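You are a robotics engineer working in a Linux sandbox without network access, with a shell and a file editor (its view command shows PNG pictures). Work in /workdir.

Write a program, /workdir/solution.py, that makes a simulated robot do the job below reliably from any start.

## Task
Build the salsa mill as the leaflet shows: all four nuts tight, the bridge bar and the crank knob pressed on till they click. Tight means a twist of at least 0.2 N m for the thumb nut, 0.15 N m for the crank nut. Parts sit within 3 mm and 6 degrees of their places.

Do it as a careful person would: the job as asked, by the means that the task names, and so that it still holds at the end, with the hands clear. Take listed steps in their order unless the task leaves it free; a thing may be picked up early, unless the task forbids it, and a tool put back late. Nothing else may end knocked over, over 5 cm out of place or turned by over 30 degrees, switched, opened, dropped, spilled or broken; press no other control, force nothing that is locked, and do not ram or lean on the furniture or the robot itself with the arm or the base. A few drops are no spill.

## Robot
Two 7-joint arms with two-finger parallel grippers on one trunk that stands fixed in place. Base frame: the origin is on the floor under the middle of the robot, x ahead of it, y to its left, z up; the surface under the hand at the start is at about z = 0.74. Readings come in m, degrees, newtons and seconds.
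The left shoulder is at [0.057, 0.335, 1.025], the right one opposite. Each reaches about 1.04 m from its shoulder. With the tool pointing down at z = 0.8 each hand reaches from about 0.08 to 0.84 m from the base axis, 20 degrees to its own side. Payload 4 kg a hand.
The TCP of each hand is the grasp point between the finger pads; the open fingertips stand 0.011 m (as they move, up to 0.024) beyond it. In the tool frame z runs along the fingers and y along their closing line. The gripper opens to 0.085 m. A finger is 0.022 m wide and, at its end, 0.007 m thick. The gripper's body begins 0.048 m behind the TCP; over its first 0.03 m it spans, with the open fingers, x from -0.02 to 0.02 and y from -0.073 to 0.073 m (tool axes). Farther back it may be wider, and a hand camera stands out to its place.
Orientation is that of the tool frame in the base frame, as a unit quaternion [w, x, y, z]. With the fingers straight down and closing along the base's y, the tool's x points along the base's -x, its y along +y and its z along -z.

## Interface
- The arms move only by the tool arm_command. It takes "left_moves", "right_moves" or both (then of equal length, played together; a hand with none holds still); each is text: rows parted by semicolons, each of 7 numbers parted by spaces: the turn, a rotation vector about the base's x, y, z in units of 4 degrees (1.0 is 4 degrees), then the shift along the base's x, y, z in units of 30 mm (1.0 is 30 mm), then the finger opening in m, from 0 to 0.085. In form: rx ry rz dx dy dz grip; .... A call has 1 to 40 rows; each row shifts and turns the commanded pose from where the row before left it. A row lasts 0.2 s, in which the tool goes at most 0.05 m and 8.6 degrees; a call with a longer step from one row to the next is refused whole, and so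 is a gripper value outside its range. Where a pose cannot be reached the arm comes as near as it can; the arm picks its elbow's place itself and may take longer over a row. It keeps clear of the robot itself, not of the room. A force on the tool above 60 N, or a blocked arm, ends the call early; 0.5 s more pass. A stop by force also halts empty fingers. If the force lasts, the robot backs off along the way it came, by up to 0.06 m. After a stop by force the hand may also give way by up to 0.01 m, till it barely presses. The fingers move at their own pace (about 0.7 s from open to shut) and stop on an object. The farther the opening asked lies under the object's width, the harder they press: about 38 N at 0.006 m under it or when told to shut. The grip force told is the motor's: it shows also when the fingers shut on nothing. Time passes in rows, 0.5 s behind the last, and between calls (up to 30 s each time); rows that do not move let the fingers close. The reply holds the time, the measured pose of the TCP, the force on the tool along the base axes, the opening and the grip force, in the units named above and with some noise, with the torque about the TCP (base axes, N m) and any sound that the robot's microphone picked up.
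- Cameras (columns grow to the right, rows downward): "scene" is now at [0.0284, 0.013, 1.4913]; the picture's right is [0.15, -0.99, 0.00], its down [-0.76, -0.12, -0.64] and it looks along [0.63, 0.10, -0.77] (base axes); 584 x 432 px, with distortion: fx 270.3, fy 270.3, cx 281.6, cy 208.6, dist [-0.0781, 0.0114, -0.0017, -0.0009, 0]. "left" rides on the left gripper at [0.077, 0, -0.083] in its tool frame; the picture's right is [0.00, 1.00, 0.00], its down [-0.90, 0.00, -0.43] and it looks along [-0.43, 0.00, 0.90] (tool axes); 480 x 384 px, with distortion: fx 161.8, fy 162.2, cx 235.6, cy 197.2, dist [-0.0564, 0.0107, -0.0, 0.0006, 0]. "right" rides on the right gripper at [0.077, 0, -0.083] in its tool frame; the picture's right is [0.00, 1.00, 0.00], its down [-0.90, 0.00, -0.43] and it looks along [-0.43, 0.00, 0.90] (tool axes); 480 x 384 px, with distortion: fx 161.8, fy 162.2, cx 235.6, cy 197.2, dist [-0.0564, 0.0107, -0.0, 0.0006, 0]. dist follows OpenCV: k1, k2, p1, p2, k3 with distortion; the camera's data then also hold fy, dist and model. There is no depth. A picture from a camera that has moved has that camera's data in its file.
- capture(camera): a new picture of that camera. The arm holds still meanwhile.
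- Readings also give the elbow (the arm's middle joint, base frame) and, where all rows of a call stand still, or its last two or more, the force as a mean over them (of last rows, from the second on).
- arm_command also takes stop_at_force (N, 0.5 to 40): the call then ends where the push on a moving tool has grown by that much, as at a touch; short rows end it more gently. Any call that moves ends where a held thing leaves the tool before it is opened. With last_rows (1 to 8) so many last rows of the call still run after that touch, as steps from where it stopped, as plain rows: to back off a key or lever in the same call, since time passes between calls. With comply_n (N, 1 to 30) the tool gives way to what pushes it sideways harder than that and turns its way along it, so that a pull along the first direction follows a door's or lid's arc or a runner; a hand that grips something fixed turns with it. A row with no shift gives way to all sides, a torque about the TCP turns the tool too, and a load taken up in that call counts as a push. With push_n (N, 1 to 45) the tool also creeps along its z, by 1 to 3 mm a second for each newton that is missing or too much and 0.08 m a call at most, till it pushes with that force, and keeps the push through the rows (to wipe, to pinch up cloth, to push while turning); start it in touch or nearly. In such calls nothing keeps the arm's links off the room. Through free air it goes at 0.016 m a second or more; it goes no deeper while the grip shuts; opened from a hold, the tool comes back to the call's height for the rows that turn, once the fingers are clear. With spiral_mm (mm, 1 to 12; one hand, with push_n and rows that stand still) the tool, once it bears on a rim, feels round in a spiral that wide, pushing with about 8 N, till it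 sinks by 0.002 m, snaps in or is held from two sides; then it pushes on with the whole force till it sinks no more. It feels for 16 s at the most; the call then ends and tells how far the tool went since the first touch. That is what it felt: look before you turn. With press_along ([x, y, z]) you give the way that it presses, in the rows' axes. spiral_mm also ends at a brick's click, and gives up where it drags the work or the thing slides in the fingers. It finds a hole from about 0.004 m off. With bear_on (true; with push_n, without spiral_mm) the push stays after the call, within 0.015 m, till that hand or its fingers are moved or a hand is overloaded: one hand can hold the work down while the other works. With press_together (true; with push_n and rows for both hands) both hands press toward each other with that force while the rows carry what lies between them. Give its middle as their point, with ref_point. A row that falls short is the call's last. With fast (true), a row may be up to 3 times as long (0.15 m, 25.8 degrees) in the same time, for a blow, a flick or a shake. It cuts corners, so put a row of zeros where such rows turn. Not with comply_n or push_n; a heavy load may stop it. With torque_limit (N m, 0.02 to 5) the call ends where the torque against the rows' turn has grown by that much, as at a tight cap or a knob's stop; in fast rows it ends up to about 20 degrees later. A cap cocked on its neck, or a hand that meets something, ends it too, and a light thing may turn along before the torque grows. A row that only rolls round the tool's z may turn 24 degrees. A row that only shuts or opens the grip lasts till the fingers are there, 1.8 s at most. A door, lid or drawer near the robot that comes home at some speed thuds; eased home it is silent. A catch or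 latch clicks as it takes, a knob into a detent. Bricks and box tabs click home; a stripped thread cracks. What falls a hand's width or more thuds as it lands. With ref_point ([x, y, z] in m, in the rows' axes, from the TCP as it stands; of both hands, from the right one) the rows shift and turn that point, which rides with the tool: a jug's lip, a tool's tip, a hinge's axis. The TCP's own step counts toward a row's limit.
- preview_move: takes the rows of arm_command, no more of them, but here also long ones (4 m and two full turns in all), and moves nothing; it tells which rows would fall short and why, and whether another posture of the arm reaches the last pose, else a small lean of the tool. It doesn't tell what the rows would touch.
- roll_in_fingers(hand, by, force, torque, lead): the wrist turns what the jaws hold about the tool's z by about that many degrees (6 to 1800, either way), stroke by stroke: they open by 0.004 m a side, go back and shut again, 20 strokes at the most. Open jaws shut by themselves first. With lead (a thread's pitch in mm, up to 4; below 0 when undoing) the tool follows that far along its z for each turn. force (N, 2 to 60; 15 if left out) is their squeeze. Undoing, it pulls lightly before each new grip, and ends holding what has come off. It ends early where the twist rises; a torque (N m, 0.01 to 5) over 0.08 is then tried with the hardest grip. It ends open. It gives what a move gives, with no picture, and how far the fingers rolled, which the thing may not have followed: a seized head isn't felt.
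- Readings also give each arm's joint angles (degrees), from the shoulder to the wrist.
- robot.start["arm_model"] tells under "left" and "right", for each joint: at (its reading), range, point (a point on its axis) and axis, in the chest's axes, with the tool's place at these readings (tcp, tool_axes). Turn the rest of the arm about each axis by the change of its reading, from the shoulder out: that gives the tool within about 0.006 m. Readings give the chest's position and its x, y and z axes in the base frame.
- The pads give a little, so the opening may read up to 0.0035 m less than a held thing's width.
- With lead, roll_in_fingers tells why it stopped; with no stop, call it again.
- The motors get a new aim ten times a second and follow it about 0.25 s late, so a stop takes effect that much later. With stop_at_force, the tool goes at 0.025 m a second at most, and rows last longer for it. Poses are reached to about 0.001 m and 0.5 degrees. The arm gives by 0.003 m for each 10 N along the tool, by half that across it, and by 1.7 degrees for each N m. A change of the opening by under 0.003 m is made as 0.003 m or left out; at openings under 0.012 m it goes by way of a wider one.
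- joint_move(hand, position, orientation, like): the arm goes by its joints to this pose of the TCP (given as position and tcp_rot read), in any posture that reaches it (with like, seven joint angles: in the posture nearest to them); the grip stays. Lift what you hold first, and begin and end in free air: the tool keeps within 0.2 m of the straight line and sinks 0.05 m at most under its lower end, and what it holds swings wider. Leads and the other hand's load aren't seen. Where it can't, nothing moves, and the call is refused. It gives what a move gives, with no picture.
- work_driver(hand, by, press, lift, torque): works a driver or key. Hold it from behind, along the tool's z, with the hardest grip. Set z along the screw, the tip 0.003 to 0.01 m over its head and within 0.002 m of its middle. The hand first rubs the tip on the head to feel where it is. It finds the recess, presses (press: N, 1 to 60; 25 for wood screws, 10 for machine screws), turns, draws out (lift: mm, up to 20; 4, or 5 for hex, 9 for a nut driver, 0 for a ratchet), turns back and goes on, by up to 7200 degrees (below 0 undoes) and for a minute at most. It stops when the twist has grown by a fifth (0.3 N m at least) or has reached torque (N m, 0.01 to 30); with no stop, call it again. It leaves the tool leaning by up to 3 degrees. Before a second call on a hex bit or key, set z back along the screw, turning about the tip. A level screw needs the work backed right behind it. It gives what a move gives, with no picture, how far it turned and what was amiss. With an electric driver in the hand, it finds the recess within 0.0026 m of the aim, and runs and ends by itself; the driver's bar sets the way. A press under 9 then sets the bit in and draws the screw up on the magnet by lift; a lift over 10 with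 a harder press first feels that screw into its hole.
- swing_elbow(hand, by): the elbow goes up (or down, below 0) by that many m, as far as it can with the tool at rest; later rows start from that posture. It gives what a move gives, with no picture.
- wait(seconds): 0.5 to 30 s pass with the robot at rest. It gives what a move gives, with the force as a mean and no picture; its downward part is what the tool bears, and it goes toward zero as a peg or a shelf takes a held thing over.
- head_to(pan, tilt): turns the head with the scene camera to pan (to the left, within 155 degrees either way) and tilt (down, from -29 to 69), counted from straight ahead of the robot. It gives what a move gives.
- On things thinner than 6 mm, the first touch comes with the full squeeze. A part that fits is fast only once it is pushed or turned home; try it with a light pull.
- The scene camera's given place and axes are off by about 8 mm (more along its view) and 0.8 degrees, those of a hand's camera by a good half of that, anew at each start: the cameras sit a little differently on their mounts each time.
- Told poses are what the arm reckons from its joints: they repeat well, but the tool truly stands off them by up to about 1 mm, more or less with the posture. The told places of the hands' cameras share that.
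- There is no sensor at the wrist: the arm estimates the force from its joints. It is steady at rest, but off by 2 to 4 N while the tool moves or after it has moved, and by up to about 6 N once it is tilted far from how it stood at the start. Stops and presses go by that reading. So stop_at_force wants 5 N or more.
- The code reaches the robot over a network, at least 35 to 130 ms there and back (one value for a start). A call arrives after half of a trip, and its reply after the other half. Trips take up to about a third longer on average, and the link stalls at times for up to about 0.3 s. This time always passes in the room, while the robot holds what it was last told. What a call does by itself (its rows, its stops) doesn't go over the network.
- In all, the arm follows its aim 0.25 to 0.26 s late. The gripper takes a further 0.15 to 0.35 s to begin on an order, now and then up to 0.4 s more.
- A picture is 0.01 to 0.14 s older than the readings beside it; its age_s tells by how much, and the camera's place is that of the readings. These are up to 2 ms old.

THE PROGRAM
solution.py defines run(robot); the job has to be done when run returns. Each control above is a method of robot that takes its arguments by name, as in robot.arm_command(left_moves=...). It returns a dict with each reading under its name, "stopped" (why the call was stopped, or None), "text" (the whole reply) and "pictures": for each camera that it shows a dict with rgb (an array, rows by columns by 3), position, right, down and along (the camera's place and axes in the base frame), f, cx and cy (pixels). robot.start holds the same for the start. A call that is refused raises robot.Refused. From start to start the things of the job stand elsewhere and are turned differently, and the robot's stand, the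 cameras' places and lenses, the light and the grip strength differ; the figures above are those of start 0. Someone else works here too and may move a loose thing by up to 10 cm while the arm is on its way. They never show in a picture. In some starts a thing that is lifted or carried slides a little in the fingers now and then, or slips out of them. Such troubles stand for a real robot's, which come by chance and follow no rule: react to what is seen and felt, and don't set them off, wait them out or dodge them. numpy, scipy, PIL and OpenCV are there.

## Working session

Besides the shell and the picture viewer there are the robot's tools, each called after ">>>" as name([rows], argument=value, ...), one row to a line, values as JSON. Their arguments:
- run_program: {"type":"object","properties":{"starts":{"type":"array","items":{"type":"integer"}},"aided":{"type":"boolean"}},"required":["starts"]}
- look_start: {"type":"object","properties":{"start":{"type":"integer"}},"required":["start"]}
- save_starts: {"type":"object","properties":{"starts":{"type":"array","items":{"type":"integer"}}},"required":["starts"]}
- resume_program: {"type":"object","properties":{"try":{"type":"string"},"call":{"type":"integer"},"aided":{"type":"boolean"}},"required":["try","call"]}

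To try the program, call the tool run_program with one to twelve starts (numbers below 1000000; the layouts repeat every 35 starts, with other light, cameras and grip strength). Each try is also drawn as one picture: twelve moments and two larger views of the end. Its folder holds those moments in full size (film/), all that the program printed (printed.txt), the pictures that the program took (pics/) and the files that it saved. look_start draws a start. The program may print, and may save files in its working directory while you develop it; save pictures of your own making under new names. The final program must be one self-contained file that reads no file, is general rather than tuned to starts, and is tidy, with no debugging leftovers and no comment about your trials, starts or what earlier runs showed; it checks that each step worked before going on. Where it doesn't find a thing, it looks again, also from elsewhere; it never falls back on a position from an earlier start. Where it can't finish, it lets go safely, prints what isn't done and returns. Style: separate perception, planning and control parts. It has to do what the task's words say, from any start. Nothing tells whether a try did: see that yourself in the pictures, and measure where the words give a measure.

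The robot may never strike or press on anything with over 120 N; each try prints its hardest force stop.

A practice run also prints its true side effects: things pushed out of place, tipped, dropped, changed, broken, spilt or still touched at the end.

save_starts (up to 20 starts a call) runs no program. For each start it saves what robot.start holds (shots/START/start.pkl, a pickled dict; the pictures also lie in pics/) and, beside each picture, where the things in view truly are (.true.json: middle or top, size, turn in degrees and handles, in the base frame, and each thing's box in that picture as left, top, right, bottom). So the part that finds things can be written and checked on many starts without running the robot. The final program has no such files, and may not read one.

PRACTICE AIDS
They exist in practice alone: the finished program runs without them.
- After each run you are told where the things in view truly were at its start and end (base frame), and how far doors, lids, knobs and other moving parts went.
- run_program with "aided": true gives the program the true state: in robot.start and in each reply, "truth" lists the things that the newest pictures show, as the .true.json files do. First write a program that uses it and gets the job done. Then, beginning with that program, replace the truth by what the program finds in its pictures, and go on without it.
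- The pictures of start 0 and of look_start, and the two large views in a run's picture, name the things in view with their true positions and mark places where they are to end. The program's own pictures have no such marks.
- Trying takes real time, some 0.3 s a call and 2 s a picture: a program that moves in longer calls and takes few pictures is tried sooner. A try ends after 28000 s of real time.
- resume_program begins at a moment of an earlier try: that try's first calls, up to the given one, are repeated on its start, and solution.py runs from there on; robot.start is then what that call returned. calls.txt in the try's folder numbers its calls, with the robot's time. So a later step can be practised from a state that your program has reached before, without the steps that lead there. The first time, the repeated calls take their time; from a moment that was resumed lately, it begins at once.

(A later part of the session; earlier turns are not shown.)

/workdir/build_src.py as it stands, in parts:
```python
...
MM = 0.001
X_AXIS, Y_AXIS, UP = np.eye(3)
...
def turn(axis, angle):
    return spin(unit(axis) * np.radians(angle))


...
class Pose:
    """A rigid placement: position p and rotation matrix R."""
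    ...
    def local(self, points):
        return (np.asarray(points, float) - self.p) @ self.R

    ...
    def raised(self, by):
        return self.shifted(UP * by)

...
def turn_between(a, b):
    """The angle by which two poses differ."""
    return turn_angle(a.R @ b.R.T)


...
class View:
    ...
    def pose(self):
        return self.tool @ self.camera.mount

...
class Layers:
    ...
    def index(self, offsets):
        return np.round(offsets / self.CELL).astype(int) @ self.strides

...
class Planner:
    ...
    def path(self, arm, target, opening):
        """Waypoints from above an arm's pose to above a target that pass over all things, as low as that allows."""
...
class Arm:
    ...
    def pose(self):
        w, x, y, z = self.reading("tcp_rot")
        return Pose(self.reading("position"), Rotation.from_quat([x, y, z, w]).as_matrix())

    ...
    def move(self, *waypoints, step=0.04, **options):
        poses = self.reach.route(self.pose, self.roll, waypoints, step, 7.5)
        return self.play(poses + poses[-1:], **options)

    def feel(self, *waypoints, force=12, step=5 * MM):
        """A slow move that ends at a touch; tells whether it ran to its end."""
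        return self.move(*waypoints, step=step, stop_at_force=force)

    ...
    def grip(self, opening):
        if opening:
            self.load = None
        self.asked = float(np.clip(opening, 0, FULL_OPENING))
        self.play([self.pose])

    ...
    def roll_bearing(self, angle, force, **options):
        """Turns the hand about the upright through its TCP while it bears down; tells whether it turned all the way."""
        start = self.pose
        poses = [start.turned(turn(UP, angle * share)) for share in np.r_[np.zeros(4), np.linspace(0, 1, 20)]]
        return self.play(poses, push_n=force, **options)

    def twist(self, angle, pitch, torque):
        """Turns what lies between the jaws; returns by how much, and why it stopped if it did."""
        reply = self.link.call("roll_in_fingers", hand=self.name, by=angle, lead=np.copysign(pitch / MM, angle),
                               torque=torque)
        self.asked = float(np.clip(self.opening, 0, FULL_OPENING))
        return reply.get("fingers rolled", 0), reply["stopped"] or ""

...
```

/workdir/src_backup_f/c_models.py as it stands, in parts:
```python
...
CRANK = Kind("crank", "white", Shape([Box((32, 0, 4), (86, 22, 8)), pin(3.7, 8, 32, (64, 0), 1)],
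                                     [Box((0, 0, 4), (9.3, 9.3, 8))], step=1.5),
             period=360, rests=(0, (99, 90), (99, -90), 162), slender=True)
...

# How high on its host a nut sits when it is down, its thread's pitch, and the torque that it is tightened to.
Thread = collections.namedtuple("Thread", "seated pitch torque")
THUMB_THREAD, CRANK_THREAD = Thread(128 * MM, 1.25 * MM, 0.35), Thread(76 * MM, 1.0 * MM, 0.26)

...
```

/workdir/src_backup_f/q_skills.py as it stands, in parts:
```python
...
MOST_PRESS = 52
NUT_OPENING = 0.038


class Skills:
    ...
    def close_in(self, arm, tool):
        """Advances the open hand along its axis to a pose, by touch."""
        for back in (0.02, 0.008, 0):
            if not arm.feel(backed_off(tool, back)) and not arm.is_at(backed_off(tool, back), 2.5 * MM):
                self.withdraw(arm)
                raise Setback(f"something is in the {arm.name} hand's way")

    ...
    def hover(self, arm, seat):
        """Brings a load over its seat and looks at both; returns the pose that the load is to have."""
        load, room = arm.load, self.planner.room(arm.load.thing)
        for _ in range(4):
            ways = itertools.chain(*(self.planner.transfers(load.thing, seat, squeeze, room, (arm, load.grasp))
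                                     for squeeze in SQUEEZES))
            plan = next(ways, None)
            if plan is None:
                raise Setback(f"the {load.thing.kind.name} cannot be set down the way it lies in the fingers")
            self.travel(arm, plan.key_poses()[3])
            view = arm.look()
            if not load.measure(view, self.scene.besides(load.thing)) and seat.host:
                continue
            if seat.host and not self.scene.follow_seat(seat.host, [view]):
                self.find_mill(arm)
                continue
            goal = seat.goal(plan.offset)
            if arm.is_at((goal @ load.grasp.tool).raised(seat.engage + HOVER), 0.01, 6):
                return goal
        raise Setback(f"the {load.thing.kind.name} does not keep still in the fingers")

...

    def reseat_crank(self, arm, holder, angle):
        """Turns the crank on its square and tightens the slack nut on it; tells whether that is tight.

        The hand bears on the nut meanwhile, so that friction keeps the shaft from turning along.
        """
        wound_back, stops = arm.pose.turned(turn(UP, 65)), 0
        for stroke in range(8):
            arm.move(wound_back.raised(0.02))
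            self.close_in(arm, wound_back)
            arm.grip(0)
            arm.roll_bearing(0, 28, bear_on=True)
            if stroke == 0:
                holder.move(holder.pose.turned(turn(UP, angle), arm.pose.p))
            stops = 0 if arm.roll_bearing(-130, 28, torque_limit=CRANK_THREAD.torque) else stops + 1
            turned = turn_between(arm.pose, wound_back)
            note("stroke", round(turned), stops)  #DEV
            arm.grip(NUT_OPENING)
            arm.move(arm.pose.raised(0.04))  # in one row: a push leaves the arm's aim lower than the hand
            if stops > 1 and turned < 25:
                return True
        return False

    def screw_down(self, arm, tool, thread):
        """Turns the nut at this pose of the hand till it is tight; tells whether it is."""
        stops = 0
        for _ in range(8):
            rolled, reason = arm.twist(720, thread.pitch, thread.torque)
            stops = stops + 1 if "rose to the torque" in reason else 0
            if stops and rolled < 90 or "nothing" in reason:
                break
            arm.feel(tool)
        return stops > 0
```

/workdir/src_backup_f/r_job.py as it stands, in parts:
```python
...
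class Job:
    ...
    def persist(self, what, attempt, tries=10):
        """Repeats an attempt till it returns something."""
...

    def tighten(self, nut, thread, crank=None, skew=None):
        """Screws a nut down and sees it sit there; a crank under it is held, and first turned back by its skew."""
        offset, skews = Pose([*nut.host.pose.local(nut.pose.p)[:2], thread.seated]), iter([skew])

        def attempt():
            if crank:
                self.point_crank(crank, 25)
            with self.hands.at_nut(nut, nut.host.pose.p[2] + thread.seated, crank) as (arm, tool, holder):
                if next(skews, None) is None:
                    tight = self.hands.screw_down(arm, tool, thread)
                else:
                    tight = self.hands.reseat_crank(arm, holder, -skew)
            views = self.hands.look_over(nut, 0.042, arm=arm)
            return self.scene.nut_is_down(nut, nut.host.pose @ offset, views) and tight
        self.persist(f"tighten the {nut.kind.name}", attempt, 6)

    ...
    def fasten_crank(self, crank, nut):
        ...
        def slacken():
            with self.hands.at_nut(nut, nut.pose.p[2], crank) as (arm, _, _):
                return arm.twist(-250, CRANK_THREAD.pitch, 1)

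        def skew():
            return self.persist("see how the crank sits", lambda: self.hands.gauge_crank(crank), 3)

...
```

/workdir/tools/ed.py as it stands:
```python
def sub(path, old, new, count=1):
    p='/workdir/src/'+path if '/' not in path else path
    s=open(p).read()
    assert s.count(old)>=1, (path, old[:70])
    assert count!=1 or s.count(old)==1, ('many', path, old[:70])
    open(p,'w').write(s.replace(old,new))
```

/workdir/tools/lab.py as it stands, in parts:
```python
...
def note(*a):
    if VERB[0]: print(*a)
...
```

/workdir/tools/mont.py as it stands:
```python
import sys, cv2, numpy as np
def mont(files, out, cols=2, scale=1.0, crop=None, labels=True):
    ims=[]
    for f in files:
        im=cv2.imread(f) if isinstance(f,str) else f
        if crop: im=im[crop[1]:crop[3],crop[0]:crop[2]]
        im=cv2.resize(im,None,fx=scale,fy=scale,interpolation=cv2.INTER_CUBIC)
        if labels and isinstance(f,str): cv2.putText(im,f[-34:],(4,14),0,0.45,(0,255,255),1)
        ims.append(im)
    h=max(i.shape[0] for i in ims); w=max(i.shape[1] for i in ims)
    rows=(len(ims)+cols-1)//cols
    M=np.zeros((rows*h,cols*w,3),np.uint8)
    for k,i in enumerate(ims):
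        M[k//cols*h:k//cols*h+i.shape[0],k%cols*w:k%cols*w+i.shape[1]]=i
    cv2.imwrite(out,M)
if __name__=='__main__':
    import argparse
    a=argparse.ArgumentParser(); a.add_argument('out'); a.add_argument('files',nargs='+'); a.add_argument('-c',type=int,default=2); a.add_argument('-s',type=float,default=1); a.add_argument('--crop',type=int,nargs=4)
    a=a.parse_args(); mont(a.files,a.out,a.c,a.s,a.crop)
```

```bash
cd /workdir; diff -rq src src_backup_f && echo same; cat tools/ed.py; cat tools/lab.py; cat tools/devx.py
```

```text
same
def sub(path, old, new, count=1):
    p='/workdir/src/'+path if '/' not in path else path
    s=open(p).read()
    assert s.count(old)>=1, (path, old[:70])
    assert count!=1 or s.count(old)==1, ('many', path, old[:70])
    open(p,'w').write(s.replace(old,new))
import sys, glob, pickle, os
sys.path.insert(0,'/workdir/tools')
_src=''.join(open(f).read() for f in sorted(glob.glob('/workdir/src/*.py')))
exec(compile(_src,'/workdir/build_src.py','exec')); open('/workdir/build_src.py','w').write(_src)
from mont import mont
VERB=[True]
def note(*a):
    if VERB[0]: print(*a)
def mm(v,d=0): return '('+' '.join(f'{x*1e3:.{d}f}' for x in np.ravel(v))+')'
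np.set_printoptions(precision=4, suppress=True, linewidth=170)
def q2R(q): return Rotation.from_quat([q[1], q[2], q[3], q[0]]).as_matrix()
def overlay(view,items,size=460,pad=1.12,gain=1.15,draw=True,centre=None,half=None,label=None):
    if centre is None:
        uv=np.vstack([view.project(p.apply(s.cloud)) for s,p in items[:1]]); uv=uv[uv[:,0]>-500]
        if not len(uv): uv=np.array([[0,0],[480,384]])
        centre=(uv.min(0)+uv.max(0))/2; half=min(max((uv.max(0)-uv.min(0)).max()/2*pad+3,12),260)
    k=size/2/half
    M=np.array([[k,0,size/2-k*centre[0]],[0,k,size/2-k*centre[1]]])
    im=cv2.convertScaleAbs(cv2.warpAffine(view.rgb[:,:,::-1],M,(size,size),flags=cv2.INTER_CUBIC),alpha=gain)
    for s,p in (items if draw else []):
        P,_,_,o=s.edges(p.local(view.pose.p)); P=p.apply(P); ok=view.shows(P,[(a,b) for a,b in items if b is not p])
        for q,oo in zip(view.project(P[ok])@M[:,:2].T+M[:,2],o[ok]):
            cv2.circle(im,(int(q[0]*8),int(q[1]*8)),8,(0,255,0) if oo else (255,200,0),-1,cv2.LINE_AA,3)
    cv2.putText(im,label or getattr(view,'name',''),(4,16),0,0.55,(255,0,255),2)
    return im
def fit_circle(views,shape,pose,r,z,at=(0,0),fixz=False):
    out=[]
    for blur in (1.5,1.0,0.6,0.5):
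        A=[];O=[];S=[]
        class C:
            middle=np.zeros(3)
            def edges(s,eye):
                P,o=Lathe([(0,0),(1,0),(0,1)],at).ring(r*MM,z*MM,1*MM)
                ok=shape.first_hit(eye,P-eye)>1-0.003/np.linalg.norm(eye-P,axis=1)
                return P[ok],np.cross(UP,o)[ok],o[ok],np.ones(ok.sum(),bool)
        e=Edges(C(),pose,views,2.5*blur+1)
        if e.count<10: return '(-)'
        o=pose.local(e.points)-[at[0]*MM,at[1]*MM,0]; o[:,2]=0; o=unit(o)@pose.R.T
        J=np.c_[(e.motion[:,:3]*o).sum(1),e.motion[:,:3]@pose.axis]*MM; x=np.zeros(2)
        for it in range(8):
            w=e.strengths*np.exp(-0.5*((e.offsets-(J@x)[:,None])/blur)**2); w/=w.sum(1,keepdims=True)+0.25
            x=np.linalg.solve((J*w.sum(1)[:,None]).T@J+np.diag([1e-3,1e6 if fixz else 1e-1]),J.T@(w*e.offsets).sum(1))
        r+=x[0]; z+=x[1]
    return f'({r:.1f},{z:.1f}|{w.sum(1).mean():.2f})'
def mkview(q,cam=None):
    if cam is None:
        cam=Camera()
        if q.get('mount'): cam.mount=Pose(*q['mount'])
        if q.get('grey') is not None: cam.grey=q['grey']
    v=View(q['pic'],cam,q['tcp'],q['w']); v.truth=q.get('truth'); v.arm=q['hand']; return v
def LV(run,n):
    v=mkview(pickle.load(open(sorted(glob.glob(f'/workdir/runs/{run}*/v/{n:04d}.pkl'),key=len)[0],'rb'))); v.name=f'{run[:3]}:{n}'; return v
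def raw(v,s=1.0,gain=1.15):
    im=cv2.convertScaleAbs(cv2.resize(v.rgb[:,:,::-1],None,fx=s,fy=s,interpolation=cv2.INTER_CUBIC),alpha=gain); cv2.putText(im,getattr(v,'name',''),(4,16),0,0.55,(255,0,255),2); return im
def show(ims,cols=3,out='m'):
    mont(ims,f'/workdir/view/{out}.png',cols)
NAMES={'mill base':'base','catch bowl':'bowl','mill leg':'leg','carrier ring':'ring','hopper':'hopper','sieve disc':'sieve','paddle rotor':'rotor','coil spring':'spring','crank arm':'crank','thumb nut':'thumb nut','bridge bar':'bar','crank nut':'crank nut','crank knob':'knob'}
def data(s):
    D=pickle.load(open('/workdir/tools/data.pkl','rb'))[s]; V=[]; C={h:Camera() for h in ('left','right')}
    for f in sorted(glob.glob(f"/workdir/runs/{D['run']}/v/*.pkl")):
        q=pickle.load(open(f,'rb'))
        if q['hand']!='scene':
            v=mkview(q,C[q['hand']]); v.name=f"{s}:{int(f[-8:-4])}"; V.append(v)
    for h in C: C[h].mount=Pose(*D[h]); C[h].grey=table_grey([v for v in V if v.arm==h])
    return V,[dict(t,kind=NAMES[t['name']]) for t in D['truth'] if t['name'] in NAMES]
def survey_only(V):
    return [v for h in ('left','right') for v in [v for v in V if v.arm==h][:-5]]
STARTS=[0,1,2,3,4,5,6,7,11,13,14,15,16,17,18,19]
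def tpose(t):
    off={'ring':(0,-.011),'crank':(-.032,0)}.get(t['kind'],(0,0))
    return upright([*t['centre'][:2], t['foot_top_z'][0]], t['yaw'])@Pose([off[0], off[1], 0])
KINDS={k.name:k for k in PARTS}; SHAPES={k.name:k.shape for k in PARTS}
ALL={k.name:k for k in PARTS+[LEAFLET]+list(BOARDS.values())}
def LS(run,n):
    """view + believed scene (+ load) at a picture"""
    q=pickle.load(open(sorted(glob.glob(f'/workdir/runs/{run}*/v/{n:04d}.pkl'),key=len)[0],'rb')); v=mkview(q); v.name=f'{run}:{n}'
    S=Scene(); S.low,S.high=q['bounds']; S.things=[Thing(ALL[a],Pose(p,R)) for a,p,R,h in q['things']]
    for t,(a,p,R,h) in zip(S.things,q['things']): t.host=None if h is None else S.things[h]
    L=None
    if q['load']:
        i,p,R,pin_,w=q['load']; L=Load.__new__(Load); L.thing,L.hold,L.pinched,L.width=S.things[i],Pose(p,R),pin_,w; L.thing.pose=v.tool@L.hold
    return v,S,L


# ---- development only ----
import pickle, os, time
np.set_printoptions(precision=4, suppress=True, linewidth=170)
_call = Link.call
_N = [0, time.time()]
def _logged(self, name, **kw):
    r = _call(self, name, **kw)
    _N[0] += 1
    if r.get('truth'): self.truth = r['truth']
    with open('trace.txt', 'a') as f:
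        if name == 'preview_move':
            if 'every row is in reach' not in r['text']: print(f"#{_N[0]} preview", r['text'][:400].replace('\n', ' | '), file=f)
        elif name != 'capture':
            h = 'left' if 'left_moves' in kw or kw.get('hand') == 'left' else 'right' if 'right_moves' in kw or 'hand' in kw else getattr(self, 'h', 'left')
            self.h = h
            extra = [l for l in r['text'].split('\n') if not l.startswith(('left_', 'right_', 't:', 'chest', 'head', 'left joints allow', 'right joints allow'))]
            opts = ' '.join(f'{k[:4]}={v}' for k, v in kw.items() if not k.endswith('_moves') and k != 'hand')
            n = kw.get(h + '_moves', '').count(';') + 1
            print(f"#{_N[0]} t={r['t']:.0f} {h[0]} {name[:4]}{n} {opts} p={mm(r[h+'_position'], 1)} F={r[h+'_wrist_force']} Tz={r[h+'_torque'][2]} w={r[h+'_gripper_width']*1e3:.1f} q={[round(x) for x in r[h+'_joint angles']]}", extra or '', file=f)
        else:
            print(f"#{_N[0]} pic {kw['camera'][0]}", file=f)
    if name == 'capture':
        h = kw['camera']; os.makedirs('v', exist_ok=True); a = getattr(self, 'arms', {}).get(h)
        pickle.dump({'pic': r['pictures'][h], 'tcp': self.readings.get(h+'_position'), 'w': self.readings.get(h+'_gripper_width'), 'hand': h,
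                     'mount': a and (a.camera.mount.p, a.camera.mount.R), 'grey': a and a.camera.grey, 'truth': r.get('truth'),
                     'things': [(t.kind.name, t.pose.p, t.pose.R, t.host and _S[0].things.index(t.host)) for t in _S[0].things],
                     'bounds': (_S[0].low, _S[0].high),
                     'load': a and a.load and (_S[0].things.index(a.load.thing), a.load.hold.p, a.load.hold.R, a.load.pinched, a.load.width)}, open(f'v/{_N[0]:04d}.pkl', 'wb'))
    return r
Link.call = _logged
_init = Arm.__init__
def _init2(self, link, name, *a):
    _init(self, link, name, *a); link.arms = {**getattr(link, 'arms', {}), name: self}
Arm.__init__ = _init2
_S = []
_sinit = Scene.__init__
def _sinit2(self): _sinit(self); _S.append(self)
Scene.__init__ = _sinit2
def mm(v, d=0): return '(' + ' '.join(f'{x*1e3:.{d}f}' for x in np.ravel(v)) + ')'
def note(*a):
    with open('trace.txt', 'a') as f: print(f'== #{_N[0]} [{time.time()-_N[1]:.0f}/{time.process_time():.0f}]', *[str(x).replace('np.float64', '') for x in a], file=f)
```

```bash
cd /workdir; ls runs | tail -15; grep -n "roll_in\|stroke\|SETBACK" runs/026_start52/trace.txt | cut -c1-220 | head -40
```

```text
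025_start50
025_start59
025_start81
026_start116
026_start47
026_start51
026_start52
026_start53
026_start54
026_start55
026_start74
026_start75
026_start77
027_start55
028_start55
467:#360 t=756 l roll1 by=720 lead=1.25 torq=0.35 p=(546.7 164.9 896.6) F=[-2.3, 0.7, 0.9] Tz=0.14 w=38.4 q=[-8, 45, -49, 84, 36, 67, 148] ['fingers rolled: 720.0', 'strokes: 5']
469:#362 t=812 l roll1 by=720 lead=1.25 torq=0.35 p=(546.7 165.0 896.8) F=[-0.8, -0.3, -1.2] Tz=0.26 w=38.4 q=[-8, 45, -49, 85, 35, 66, 149] ['fingers rolled: 720.0', 'strokes: 5']
471:#364 t=869 l roll1 by=720 lead=1.25 torq=0.35 p=(546.8 165.0 896.8) F=[-1.3, 0.4, 0.3] Tz=0.22 w=38.7 q=[-8, 45, -48, 84, 35, 67, 149] ['fingers rolled: 720.0', 'strokes: 5']
473:#366 t=890 l roll1 by=720 lead=1.25 torq=0.35 p=(547.4 164.9 898.7) F=[-2.4, 1.3, 1.4] Tz=0.19 w=39.6 q=[17, 36, -2, 85, 1, 60, -8] ['fingers rolled: 48.0', 'strokes: 2', 'stopped: the twist at the wrist rose to the 
503:== #390 [1226/114] SETBACK the thumb nut slipped out of the fingers
552:#429 t=1043 l roll1 by=720 lead=1.25 torq=0.35 p=(465.1 53.2 896.0) F=[-0.6, 1.2, 0.6] Tz=-0.03 w=38.4 q=[5, 44, -52, 89, 38, 66, 144] ['fingers rolled: 720.0', 'strokes: 5']
554:#431 t=1099 l roll1 by=720 lead=1.25 torq=0.35 p=(465.0 53.2 896.4) F=[-0.9, 0.5, 0.2] Tz=0.13 w=38.4 q=[4, 43, -53, 90, 38, 64, 145] ['fingers rolled: 720.0', 'strokes: 5']
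556:#433 t=1155 l roll1 by=720 lead=1.25 torq=0.35 p=(465.3 53.5 897.3) F=[-2.5, 0.3, -0.5] Tz=0.2 w=38.7 q=[4, 44, -53, 90, 37, 66, 145] ['fingers rolled: 720.0', 'strokes: 5']
558:#435 t=1175 l roll1 by=720 lead=1.25 torq=0.35 p=(464.7 53.7 896.4) F=[-2.1, 1.1, -0.2] Tz=-0.07 w=39.6 q=[30, 33, -6, 90, 4, 57, -10] ['fingers rolled: 48.0', 'strokes: 2', 'stopped: the twist at the wrist rose to t
602:== #471 [1648/119] SETBACK the thumb nut slipped out of the fingers
664:#522 t=1369 l roll1 by=720 lead=1.25 torq=0.35 p=(602.3 38.2 898.3) F=[-0.9, 0.7, 0.6] Tz=-0.04 w=38.4 q=[12, 55, -41, 58, 33, 78, 149] ['fingers rolled: 720.0', 'strokes: 5']
666:#524 t=1425 l roll1 by=720 lead=1.25 torq=0.35 p=(601.8 38.7 898.2) F=[-1.6, 0.1, -0.1] Tz=0.29 w=38.4 q=[12, 54, -40, 59, 32, 77, 149] ['fingers rolled: 720.0', 'strokes: 5']
668:#526 t=1481 l roll1 by=720 lead=1.25 torq=0.35 p=(602.2 38.5 897.7) F=[-0.7, 1.3, -0.1] Tz=0.22 w=38.4 q=[12, 54, -39, 58, 31, 77, 150] ['fingers rolled: 720.0', 'strokes: 5']
670:#528 t=1537 l roll1 by=720 lead=1.25 torq=0.35 p=(603.1 37.5 897.0) F=[-1.3, -0.4, 0.3] Tz=0.03 w=38.4 q=[12, 54, -39, 58, 31, 77, 150] ['fingers rolled: 720.0', 'strokes: 5']
672:#530 t=1593 l roll1 by=720 lead=1.25 torq=0.35 p=(602.1 37.9 896.2) F=[-2.2, 0.7, -1.2] Tz=0.03 w=38.4 q=[13, 54, -38, 58, 31, 77, 150] ['fingers rolled: 720.0', 'strokes: 5']
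674:#532 t=1648 l roll1 by=720 lead=1.25 torq=0.35 p=(602.3 38.0 897.8) F=[-2.0, 0.5, -0.2] Tz=0.03 w=38.4 q=[13, 54, -38, 58, 32, 77, 149] ['fingers rolled: 720.0', 'strokes: 5']
676:#534 t=1704 l roll1 by=720 lead=1.25 torq=0.35 p=(602.4 37.5 897.8) F=[-2.2, 0.1, 0.5] Tz=0.16 w=38.4 q=[13, 54, -39, 58, 31, 77, 150] ['fingers rolled: 720.0', 'strokes: 5']
678:#536 t=1759 l roll1 by=720 lead=1.25 torq=0.35 p=(603.1 37.5 899.0) F=[-1.0, 0.4, 1.1] Tz=0.13 w=38.4 q=[12, 54, -39, 58, 31, 76, 150] ['fingers rolled: 720.0', 'strokes: 5']
697:#553 t=1839 l roll1 by=720 lead=1.25 torq=0.35 p=(602.0 37.4 896.7) F=[-0.5, 1.1, 0.2] Tz=0.25 w=38.4 q=[13, 54, -38, 58, 31, 76, 149] ['fingers rolled: 720.0', 'strokes: 5']
699:#555 t=1894 l roll1 by=720 lead=1.25 torq=0.35 p=(603.1 37.5 899.9) F=[-2.9, 0.7, -0.5] Tz=0.1 w=38.4 q=[13, 54, -39, 58, 31, 77, 150] ['fingers rolled: 720.0', 'strokes: 5']
701:#557 t=1950 l roll1 by=720 lead=1.25 torq=0.35 p=(602.8 37.4 897.4) F=[-2.5, 0.3, 0.6] Tz=0.01 w=38.4 q=[13, 54, -38, 58, 31, 77, 150] ['fingers rolled: 720.0', 'strokes: 5']
703:#559 t=2006 l roll1 by=720 lead=1.25 torq=0.35 p=(603.3 37.6 897.0) F=[-2.2, 1.3, -0.9] Tz=0.16 w=38.4 q=[12, 54, -39, 58, 31, 76, 149] ['fingers rolled: 720.0', 'strokes: 5']
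705:#561 t=2062 l roll1 by=720 lead=1.25 torq=0.35 p=(602.8 38.3 896.9) F=[-1.4, 1.0, 0.2] Tz=0.45 w=38.4 q=[12, 54, -39, 58, 31, 77, 150] ['fingers rolled: 720.0', 'strokes: 5']
707:#563 t=2118 l roll1 by=720 lead=1.25 torq=0.35 p=(602.9 37.7 897.4) F=[-3.9, 1.2, -0.5] Tz=0.05 w=38.4 q=[13, 54, -38, 58, 31, 76, 149] ['fingers rolled: 720.0', 'strokes: 5']
709:#565 t=2174 l roll1 by=720 lead=1.25 torq=0.35 p=(603.8 37.7 896.1) F=[-1.7, 0.1, -1.6] Tz=0.27 w=38.4 q=[13, 54, -39, 58, 32, 77, 150] ['fingers rolled: 720.0', 'strokes: 5']
711:#567 t=2230 l roll1 by=720 lead=1.25 torq=0.35 p=(602.9 38.2 897.9) F=[-1.9, 2.0, -0.2] Tz=0.28 w=38.4 q=[12, 54, -39, 59, 31, 76, 150] ['fingers rolled: 720.0', 'strokes: 5']
730:#584 t=2309 l roll1 by=720 lead=1.25 torq=0.35 p=(603.7 38.4 898.7) F=[-2.1, 1.0, -0.6] Tz=0.12 w=38.4 q=[13, 54, -39, 58, 31, 77, 150] ['fingers rolled: 720.0', 'strokes: 5']
732:#586 t=2365 l roll1 by=720 lead=1.25 torq=0.35 p=(603.8 38.1 898.5) F=[-1.8, 0.7, -1.2] Tz=0.2 w=38.4 q=[13, 54, -39, 58, 31, 77, 150] ['fingers rolled: 720.0', 'strokes: 5']
734:#588 t=2420 l roll1 by=720 lead=1.25 torq=0.35 p=(603.6 37.8 898.0) F=[-1.6, 1.7, -1.9] Tz=0.2 w=38.4 q=[13, 54, -39, 58, 31, 76, 150] ['fingers rolled: 720.0', 'strokes: 5']
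736:#590 t=2476 l roll1 by=720 lead=1.25 torq=0.35 p=(604.0 37.4 897.5) F=[-1.8, 0.4, -1.6] Tz=0.32 w=38.4 q=[12, 54, -39, 58, 31, 76, 149] ['fingers rolled: 720.0', 'strokes: 5']
738:#592 t=2532 l roll1 by=720 lead=1.25 torq=0.35 p=(603.4 38.3 897.6) F=[-1.5, 1.4, -0.6] Tz=0.22 w=38.4 q=[13, 54, -38, 58, 31, 77, 150] ['fingers rolled: 720.0', 'strokes: 5']
740:#594 t=2588 l roll1 by=720 lead=1.25 torq=0.35 p=(602.8 37.1 897.5) F=[-2.5, 0.3, -1.5] Tz=0.27 w=38.4 q=[13, 54, -38, 58, 31, 76, 149] ['fingers rolled: 720.0', 'strokes: 5']
742:#596 t=2644 l roll1 by=720 lead=1.25 torq=0.35 p=(603.9 38.4 899.2) F=[-2.7, 1.2, -0.7] Tz=0.0 w=38.4 q=[13, 54, -39, 58, 31, 77, 150] ['fingers rolled: 720.0', 'strokes: 5']
744:#598 t=2699 l roll1 by=720 lead=1.25 torq=0.35 p=(604.0 38.5 900.6) F=[-1.6, 1.6, -0.3] Tz=0.35 w=38.0 q=[12, 54, -39, 59, 31, 76, 150] ['fingers rolled: 720.0', 'strokes: 5']
763:#615 t=2779 l roll1 by=720 lead=1.25 torq=0.35 p=(605.5 38.1 897.7) F=[-1.7, 0.8, -1.6] Tz=0.05 w=38.4 q=[13, 54, -38, 57, 31, 78, 150] ['fingers rolled: 720.0', 'strokes: 5']
765:#617 t=2835 l roll1 by=720 lead=1.25 torq=0.35 p=(605.6 37.6 897.8) F=[-1.8, 1.0, -0.7] Tz=0.0 w=38.4 q=[13, 54, -39, 58, 31, 77, 150] ['fingers rolled: 720.0', 'strokes: 5']
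767:#619 t=2891 l roll1 by=720 lead=1.25 torq=0.35 p=(604.2 37.8 897.5) F=[-1.8, 0.8, -1.1] Tz=0.05 w=38.4 q=[13, 54, -39, 58, 31, 77, 150] ['fingers rolled: 720.0', 'strokes: 5']
769:#621 t=2946 l roll1 by=720 lead=1.25 torq=0.35 p=(605.2 37.4 897.3) F=[-2.0, 1.6, -1.2] Tz=0.09 w=38.4 q=[13, 54, -39, 58, 31, 77, 150] ['fingers rolled: 720.0', 'strokes: 5']
771:#623 t=3002 l roll1 by=720 lead=1.25 torq=0.35 p=(603.6 37.7 896.6) F=[-0.9, 1.0, -0.6] Tz=0.19 w=38.4 q=[13, 54, -39, 58, 31, 77, 150] ['fingers rolled: 720.0', 'strokes: 5']
773:#625 t=3058 l roll1 by=720 lead=1.25 torq=0.35 p=(604.8 37.3 900.2) F=[-2.1, 0.0, -1.0] Tz=0.18 w=38.4 q=[13, 54, -39, 58, 31, 76, 150] ['fingers rolled: 720.0', 'strokes: 5']
```

```bash
cd /workdir; for r in 027_start55 028_start55; do echo $r; cat runs/$r/printed.txt | cut -c1-260 | head -60; done; grep -h "stopped:" runs/02[56]*/trace.txt | grep roll | sed 's/.*stopped: //' | sed 's/[0-9.]\+/N/g' | sort | uniq -c
```

```text
027_start55
start n-44 b96.0
roll 720 0.35 11.0 the twist at the wrist rose to the torque asked for  n-59 b96.0
steps 3 3:-0.00 n-57 b96.0  | 6:0.09 n-54 b96.0  | 9:0.19 n-51 b96.0  | 12:0.00 n-48 b96.0  | 15:0.08 n-45 b96.0  | 18:0.21 n-42 b96.0  | 21:0.07 n-39 b96.0  | 24:0.22 n-36 b96.0  | 27:0.10 n-33 b96.0  | 30:0.09 n-30 b96.0  | 33:0.08 n-27 b96.0  | 36:0.13 n-24
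  open n-24 b96.0
steps -3 -3:-0.02 n-27 b96.0  | -6:0.06 n-30 b96.0  | -9:0.05 n-33 b96.0  | -12:0.15 n-36 b96.0  | -15:0.07 n-39 b96.0  | -18:-0.04 n-42 b96.0  | -21:0.15 n-45 b96.0  | -24:0.13 n-48 b96.0  | -27:0.07 n-51 b96.0  | -30:0.18 n-54 b96.0  | -32:0.26 n-57 b96.0  |
  open n-70 b96.0
steps 3 2:0.01 n-68 b96.0  | 5:-0.14 n-65 b96.0  | 8:-0.03 n-61 b96.0  | 11:-0.03 n-58 b96.0  | 14:0.19 n-56 b96.0  | 17:-0.01 n-52 b96.0  | 21:0.08 n-49 b96.0  | 23:-0.13 n-47 b96.0  | 27:-0.01 n-43 b96.0  | 30:-0.03 n-40 b96.0  | 33:0.03 n-37 b96.0  | 36:0.0
  open n-34 b96.0
roll 720 0.35 11.0 the twist at the wrist rose to the torque asked for  n-53 b96.0
roll 720 0.35 2.0 the twist at the wrist rose to the torque asked for  n-59 b96.0
roll 720 0.45499999999999996 2.0 the twist at the wrist rose to the torque asked for  n-65 b96.0
roll 720 0.595 415.0 the twist at the wrist rose to the torque asked for  n-79 b96.0
roll 720 0.77 706.0 None  n-85 b96.0
roll 720 1.0499999999999998 90.0 it turns too hard, or the strokes slip, at about 0.70 N m  n-86 b96.0
roll 720 1.4 710.0 None  n-89 b96.0
roll 720 2.0999999999999996 180.0 it turns too hard, or the strokes slip, at about 0.69 N m  n-89 b96.0
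028_start55
start n-81 r-85.0 c101.0
roll 360 0.26 37.0 the twist at the wrist rose to the torque asked for  n-125 r-86.0 c101.0
roll 360 0.26 2.0 the twist at the wrist rose to the torque asked for  n-139 r-87.0 c100.0
roll 360 0.26 2.0 the twist at the wrist rose to the torque asked for  n-151 r-87.0 c99.0
roll 360 0.35 2.0 the twist at the wrist rose to the torque asked for  n-156 r-90.0 c98.0
roll 360 0.35 1.0 the twist at the wrist rose to the torque asked for  n-157 r-90.0 c98.0
roll 360 0.45 8.0 the twist at the wrist rose to the torque asked for  n-158 r-90.0 c98.0
roll 360 0.45 2.0 the twist at the wrist rose to the torque asked for  n-159 r-90.0 c98.0
roll -40 0.1 -2.0 the twist at the wrist rose to the torque asked for  n-154 r-89.0 c99.0
roll -40 0.15 -2.0 the twist at the wrist rose to the torque asked for  n-148 r-88.0 c99.0
roll -40 0.2 -2.0 the twist at the wrist rose to the torque asked for  n-141 r-88.0 c100.0
roll -40 0.3 -2.0 the twist at the wrist rose to the torque asked for  n-134 r-84.0 c102.0
roll -40 0.4 -2.0 the twist at the wrist rose to the torque asked for  n-125 r-82.0 c103.0
roll -40 0.6 -40.0 None  n-86 r-82.0 c103.0
roll -150 1 -150.0 None  n65 r-76.0 c102.0
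roll 360 0.26 182.0 the twist at the wrist rose to the torque asked for  n-131 r-89.0 c99.0
roll 360 0.26 8.0 the twist at the wrist rose to the torque asked for  n-147 r-89.0 c98.0
roll 360 0.26 2.0 the twist at the wrist rose to the torque asked for  n-150 r-90.0 c98.0
roll 360 0.35 2.0 the twist at the wrist rose to the torque asked for  n-153 r-90.0 c98.0
roll 360 0.35 1.0 the twist at the wrist rose to the torque asked for  n-153 r-90.0 c98.0
roll 360 0.45 2.0 the twist at the wrist rose to the torque asked for  n-154 r-89.0 c98.0
roll 360 0.45 2.0 the twist at the wrist rose to the torque asked for  n-156 r-90.0 c98.0
roll 200 0.55 7.0 the twist at the wrist rose to the torque asked for  n-160 r-90.0 c98.0
roll 200 0.7 38.0 the twist at the wrist rose to the torque asked for  n-161 r-90.0 c98.0
roll 200 1.0 161.0 the grip shut on nothing  n-166 r-89.0 c98.0
      1 the grip shut on nothing']
    161 the twist at the wrist rose to the torque asked for']
```

```bash
cd /workdir; python3 - <<'E'
import sys; sys.path.insert(0,'tools')
from ed import sub
s=open('src/q_skills.py').read()
i=s.index('    def reseat_crank(')
s=s[:i]+'''    def reseat_crank(self, arm, holder, angle):
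        """Turns the crank on its square and tightens the slack nut on it; tells whether that is tight.

        The hand bears on the nut meanwhile, so that friction keeps the shaft from turning along.
        """
        tool, turned, stops = arm.pose, 0, 0
        wound_back = tool.turned(turn(UP, 65))
        for stroke in range(8):
            arm.move(wound_back.raised(0.02))
            self.close_in(arm, wound_back)
            arm.grip(0)
            arm.roll_bearing(0, 20, bear_on=True)
            if stroke == 0:
                holder.move(holder.pose.turned(turn(UP, angle), arm.pose.p))
            ran_freely = arm.roll_bearing(-130, 20, torque_limit=CRANK_THREAD.torque)
            turned += turn_between(arm.pose, wound_back)
            stops += not ran_freely and turned > 0.86 * SLACKENING
            note("stroke", round(turned), stops)  #DEV
            arm.grip(NUT_OPENING)
            arm.move(arm.pose.raised(0.04))  # in one row: a push leaves the arm's aim lower than the hand
            if stops == 2:
                break
        arm.move(tool.raised(0.02))
        self.close_in(arm, tool)
        return stops == 2

    def screw_down(self, arm, tool, thread):
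        """Turns the nut at this pose of the hand till it stops twice over, and nips it up; tells whether it is tight."""
        stops = 0
        for _ in range(8):
            rolled, reason = arm.twist(720, thread.pitch, thread.torque)
            stops = stops + 1 if "rose to the torque" in reason else 0
            if "nothing" in reason:
                break
            if stops > 1 and rolled < 90:
                for torque in thread.nips:
                    arm.twist(180, thread.pitch, torque)
                return True
            arm.feel(tool)
        return False
'''
open('src/q_skills.py','w').write(s)
sub('q_skills.py','NUT_OPENING = 0.038\n','NUT_OPENING = 0.038\nSLACKENING = 250  # degrees that a nut is undone by to free what lies under it\n')
sub('c_models.py','''# How high on its host a nut sits when it is down, its thread's pitch, and the torque that it is tightened to.
Thread = collections.namedtuple("Thread", "seated pitch torque")
THUMB_THREAD, CRANK_THREAD = Thread(128 * MM, 1.25 * MM, 0.35), Thread(76 * MM, 1.0 * MM, 0.26)''',
'''# How high on its host a nut sits when it is down, its thread's pitch, the torque that it is screwed down with, and
# those that it is then nipped up with. They lie well over what is asked, since the arm feels torques only roughly.
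Thread = collections.namedtuple("Thread", "seated pitch torque nips")
THUMB_THREAD, CRANK_THREAD = Thread(128 * MM, 1.25 * MM, 0.35, [0.45]), Thread(76 * MM, 1.0 * MM, 0.27, [])''')
sub('r_job.py','''    def tighten(self, nut, thread, crank=None, skew=None):
        """Screws a nut down and sees it sit there; a crank under it is held, and first turned back by its skew."""
        offset, skews = Pose([*nut.host.pose.local(nut.pose.p)[:2], thread.seated]), iter([skew])
''','''    def tighten(self, nut, thread, crank=None, skew=None, gently=False):
        """Screws a nut down and sees it sit there; a crank under it is held, and first turned back by its skew.

        gently: if that leaves the nut tight, it is not rolled in the fingers as well, which may turn the shaft.
        """
        offset = Pose([*nut.host.pose.local(nut.pose.p)[:2], thread.seated])
        skews = [] if skew is None else [skew]
''')
sub('r_job.py','''                if next(skews, None) is None:
                    tight = self.hands.screw_down(arm, tool, thread)
                else:
                    tight = self.hands.reseat_crank(arm, holder, -skew)
''','''                reseated = skews and self.hands.reseat_crank(arm, holder, -skews.pop())
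                tight = reseated and gently or self.hands.screw_down(arm, tool, thread)
''')
sub('r_job.py','arm.twist(-250, CRANK','arm.twist(-SLACKENING, CRANK')
sub('r_job.py','''        for _ in range(4):
            if abs(skew()) < 4.8:
                break
            self.persist("slacken the crank nut", slacken, 4)
            self.tighten(nut, CRANK_THREAD, crank, skew())''','''        for gently in (False, True, True):
            if abs(skew()) < 4.8:
                break
            self.persist("slacken the crank nut", slacken, 4)
            self.tighten(nut, CRANK_THREAD, crank, skew(), gently)''')
E
sed -n 1,195p src/b_shapes.py; sed -n 598,662p runs/026_start52/trace.txt | grep "==\|pic" | cut -c1-220
```

```text
# ======================================================================================
# Shapes
# ======================================================================================

class Lathe:
    """A body of revolution about a line parallel to z; its (radius, z) outline runs anticlockwise."""

    def __init__(self, outline, at=(0, 0)):
        self.outline = np.array(outline, float) * MM
        self.at = np.array([at[0], at[1], 0.0]) * MM
        start, end = self.outline, np.roll(self.outline, -1, axis=0)
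        self.normals = unit((end - start)[:, ::-1] * [1, -1])
        real = (start[:, 0] > 0) | (end[:, 0] > 0)
        self.start, self.end, self.face_normals = start[real], end[real], self.normals[real]

    def ring(self, radius, z, step):
        count = max(10, int(2 * np.pi * radius / step))
        angles = (np.arange(count) + 0.5) * 2 * np.pi / count
        outward = np.c_[np.cos(angles), np.sin(angles), np.zeros(count)]
        return self.at + outward * radius + UP * z, outward

    def creases(self, step):
        """Points, tangents and the normals of the two faces along each sharp edge."""
        for (radius, z), before, after in zip(self.outline, np.roll(self.normals, 1, axis=0), self.normals):
            if radius > 0 and before @ after < 0.995:
                points, outward = self.ring(radius, z, step)
                yield (points, np.cross(UP, outward), outward * before[0] + UP * before[1],
                       outward * after[0] + UP * after[1])

    def silhouettes(self, eye, step):
        """Points, tangents and normals of the lines where the curved faces turn away from the eye."""
        eye = eye - self.at
        for a, b, (n_r, n_z) in zip(self.start, self.end, self.face_normals):
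            length = norm(b - a)
            if n_r < 0.3 or length < 2 * MM:
                continue
            cosine = (a[0] - (eye[2] - a[1]) * n_z / n_r) / max(norm(eye[:2]), 1e-9)
            if abs(cosine) > 0.98:
                continue
            count = max(1, int(length / step))
            radius, z = (a + (b - a) * ((np.arange(count) + 0.5) / count)[:, None]).T
            for side in (-1, 1):
                outward = heading(azimuth(eye) + side * np.degrees(np.arccos(cosine)))
                tangent = (outward * (b - a)[0] + UP * (b - a)[1]) / length
                yield (self.at + radius[:, None] * outward + z[:, None] * UP, np.tile(tangent, (count, 1)),
                       np.tile(outward * n_r + UP * n_z, (count, 1)))

    def first_hit(self, eye, rays):
        """For each ray, the multiple of it at which it first meets the body (inf if it never does)."""
        eye = eye - self.at
        (r0, z0), (r1, z1) = self.start.T, self.end.T
        flat = np.abs(z1 - z0) < 1e-7
        dd, de, dz = (rays[:, :2] ** 2).sum(1)[:, None], (rays[:, :2] @ eye[:2])[:, None], rays[:, 2:]
        ee = eye[:2] @ eye[:2]
        best = np.full(len(rays), np.inf)
        with np.errstate(all="ignore"):
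            if flat.any():
                t = (z0[flat] - eye[2]) / dz
                r2 = dd * t * t + 2 * de * t + ee
                hit = (t > 0) & (r2 >= np.minimum(r0, r1)[flat] ** 2) & (r2 <= np.maximum(r0, r1)[flat] ** 2)
                best = np.where(hit, t, np.inf).min(1)
            r0, z0, r1, z1 = r0[~flat], z0[~flat], r1[~flat], z1[~flat]
            slope = (r1 - r0) / (z1 - z0)
            at_eye = r0 + slope * (eye[2] - z0)
            a, b, c = dd - (slope * dz) ** 2, de - at_eye * slope * dz, ee - at_eye ** 2
            root = np.sqrt(b * b - a * c)
            for t in ((-b - root) / a, (-b + root) / a):
                z = eye[2] + t * dz
                hit = (t > 0) & (z >= np.minimum(z0, z1)) & (z <= np.maximum(z0, z1))
                best = np.minimum(best, np.where(hit, t, np.inf).min(1))
        return best

    def surface(self, step):
        rings = []
        for a, b in zip(self.start, self.end):
            for share in np.linspace(0, 1, int(norm(b - a) / step) + 1, endpoint=False):
                rings.append(self.ring(*(a + (b - a) * share), step)[0])
        return np.vstack(rings)


class Box:
    """A cuboid, given by its middle, its full size and its rotation."""

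    def __init__(self, middle, size, R=None):
        self.pose = Pose(np.array(middle, float) * MM, R)
        self.half = np.array(size, float) * MM / 2

    def creases(self, step):
        R = self.pose.R
        for i, j, k in ((0, 1, 2), (1, 2, 0), (2, 0, 1)):
            count = int(2 * self.half[i] / step)
            along = ((np.arange(count) + 0.5) / max(count, 1) * 2 - 1)[:, None] * self.half[i] * R[:, i]
            for sign_j, sign_k in itertools.product((-1, 1), repeat=2):
                n_j, n_k = sign_j * R[:, j], sign_k * R[:, k]
                points = self.pose.p + along + n_j * self.half[j] + n_k * self.half[k]
                yield points, np.tile(R[:, i], (count, 1)), np.tile(n_j, (count, 1)), np.tile(n_k, (count, 1))

    def silhouettes(self, eye, step):
        return ()

    def first_hit(self, eye, rays):
        eye, rays = self.pose.local(eye), rays @ self.pose.R
        with np.errstate(all="ignore"):
            one, other = (-self.half - eye) / rays, (self.half - eye) / rays
        enter, leave = np.minimum(one, other).max(1), np.maximum(one, other).min(1)
        return np.where((enter <= leave) & (enter > 0), enter, np.inf)

    def surface(self, step):
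        ticks = [np.linspace(-h, h, int(2 * h / step) + 2) for h in self.half]
        grid = np.stack(np.meshgrid(*ticks), axis=-1).reshape(-1, 3)
        return self.pose.apply(grid[(np.abs(grid) > self.half - 1e-9).any(1)])

    def distance(self, points):
        beyond = np.abs(self.pose.local(points)) - self.half
        return norm(np.maximum(beyond, 0), axis=1) + np.minimum(beyond.max(1), 0)

    def corners(self):
        return self.pose.apply(np.array(list(itertools.product((-1, 1), repeat=3))) * self.half)


def tube(inner, outer, z0, z1, at=(0, 0)):
    return Lathe([(inner, z0), (outer, z0), (outer, z1), (inner, z1)], at)


def pin(radius, z0, z1, at=(0, 0), chamfer=0.0):
    top = [(radius, z1 - chamfer), (radius - chamfer, z1)] if chamfer else [(radius, z1)]
    return Lathe([(0, z0), (radius, z0), *top, (0, z1)], at)


class Shape:
    """A rigid thing: solid bodies, and openings whose top edges show on its upper faces."""

    def __init__(self, bodies, openings=(), step=2.0):
        self.bodies, self.step = list(bodies), step * MM
        edges = [edge for body in self.bodies for edge in body.creases(self.step)]
        for opening in openings:
            edges += [(p, t, np.tile(UP, (len(p), 1)), np.tile(UP, (len(p), 1)))
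                      for p, t, n1, n2 in opening.creases(self.step * 0.6)
                      if len(p) and max(n1[0, 2], n2[0, 2]) > 0.9]
        self.points, self.tangents, self.normals_1, self.normals_2 = map(np.vstack, zip(*edges))
        self.cloud = np.vstack([body.surface(max(self.step, 4 * MM)) for body in self.bodies])
        self.middle = (self.cloud.min(0) + self.cloud.max(0)) / 2
        self.radius = norm(self.cloud - self.middle, axis=1).max()

    def first_hit(self, eye, rays):
        hits = np.full(len(rays), np.inf)
        near = norm(np.cross(unit(rays), self.middle - eye), axis=1) < self.radius + MM
        if near.any():
            hits[near] = np.min([body.first_hit(eye, rays[near]) for body in self.bodies], axis=0)
        return hits

    def edges(self, eye):
        """The edges that an eye sees: points, tangents, outward normals and which of them are outlines."""
        to_eye = unit(eye - self.points)
        facing_1, facing_2 = (self.normals_1 * to_eye).sum(1), (self.normals_2 * to_eye).sum(1)
        outline = (facing_1 > 0.02) != (facing_2 > 0.02)
        sharp = ((self.normals_1 * self.normals_2).sum(1) < 0.9) | (self.normals_1[:, 2] + self.normals_2[:, 2] > 1.999)
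        keep = outline | (sharp & (facing_1 > 0.02))
        parts = [(self.points[keep], self.tangents[keep], unit(self.normals_1 + self.normals_2)[keep], outline[keep])]
        parts += [(*line, np.ones(len(line[0]), bool))
                  for body in self.bodies for line in body.silhouettes(eye, self.step)]
        points, tangents, normals, outline = map(np.concatenate, zip(*parts))
        seen = self.first_hit(eye, points + normals * 0.3 * MM - eye) > 1
        return points[seen], tangents[seen], normals[seen], outline[seen]


def unhidden(eye, points, others):
    """Which points an eye sees past some (shape, pose) pairs."""
    seen = np.ones(len(points), bool)
    for shape, pose in others:
        if seen.any():
            local_eye = pose.local(eye)
            seen[seen] = shape.first_hit(local_eye, pose.local(points[seen]) - local_eye) > 0.99
    return seen


class Assembly:
    """Posed shapes taken as one rigid shape, in the frame of the first."""

    def __init__(self, parts):
        frame = parts[0][1].inverse()
        self.parts = [(shape, frame @ pose) for shape, pose in parts]
        self.middle = parts[0][0].middle

    def edges(self, eye):
        found = []
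        for part in self.parts:
            shape, pose = part
            points, tangents, normals, outline = shape.edges(pose.local(eye))
            points = pose.apply(points)
            seen = unhidden(eye, points, [other for other in self.parts if other is not part])
            found.append((points[seen], tangents[seen] @ pose.R.T, normals[seen] @ pose.R.T, outline[seen]))
        return map(np.concatenate, zip(*found))
#470 pic l
== #470 [1644/119] in hand thumb nut 0.8 6 (-0.4 -0.4 -0.1) [ 0.5  0.7 -0. ]
== #471 [1648/119] SETBACK the thumb nut slipped out of the fingers
#474 pic l
#477 pic l
#480 pic l
== #480 [1663/120] find thumb nut 7 [(0.73, '(541 255 755)', 0), (0.73, '(541 255 755)', 0)] 1
#484 pic l
#487 pic l
== #487 [1673/120] find thumb nut 2 [(0.67, '(541 255 754)', 0), (0.67, '(541 255 754)', 0)] 1
== #487 [1673/120] inspected thumb nut (541 255 746) off (-61.0 217.4 -129.2) 0.0 64.51
== #487 [1676/123] plan thumb nut left seat 1.5 lean [0, 0] open (39)
#492 pic l
== #492 [1683/123] still there thumb nut 0.75 (0.0 -0.2 -0.4) 0.4
#499 pic l
== #499 [1694/123] in hand thumb nut 0.66 6 (-0.5 -0.6 1.2) [-0.3  4.3  0. ]
#503 pic l
== #503 [1706/123] in hand thumb nut 0.65 6 (0.1 0.2 -0.0) [-0.6  0.9 -0. ]
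== #503 [1706/123]   mill 0.71 (-0.0 0.3 -0.2) 0.2 (537.3 85.6 739.8)
== #506 [1714/123] lowered (0.1 -0.1 -2.6)
#511 pic l
#514 pic l
== #514 [1727/124]   mill 0.68 (0.7 -0.6 0.6) -0.1 (538.0 85.0 740.3)
== #514 [1727/124] sits thumb nut 0.5 (0.6 -0.2 -2.4) 1.7 [(0.45, '(-0 -1 -1)'), (0.39, '(-4 -0 7)'), (0.34, '(0 -2 21)')]
== #514 [1727/124] inspected thumb nut (603 37 873) off (0.6 -0.2 -2.4) 1.7 0.53
#518 pic l
== #518 [1733/124]   mill 0.68 (-0.6 0.1 0.0) -0.1 (537.4 85.1 740.3)
```

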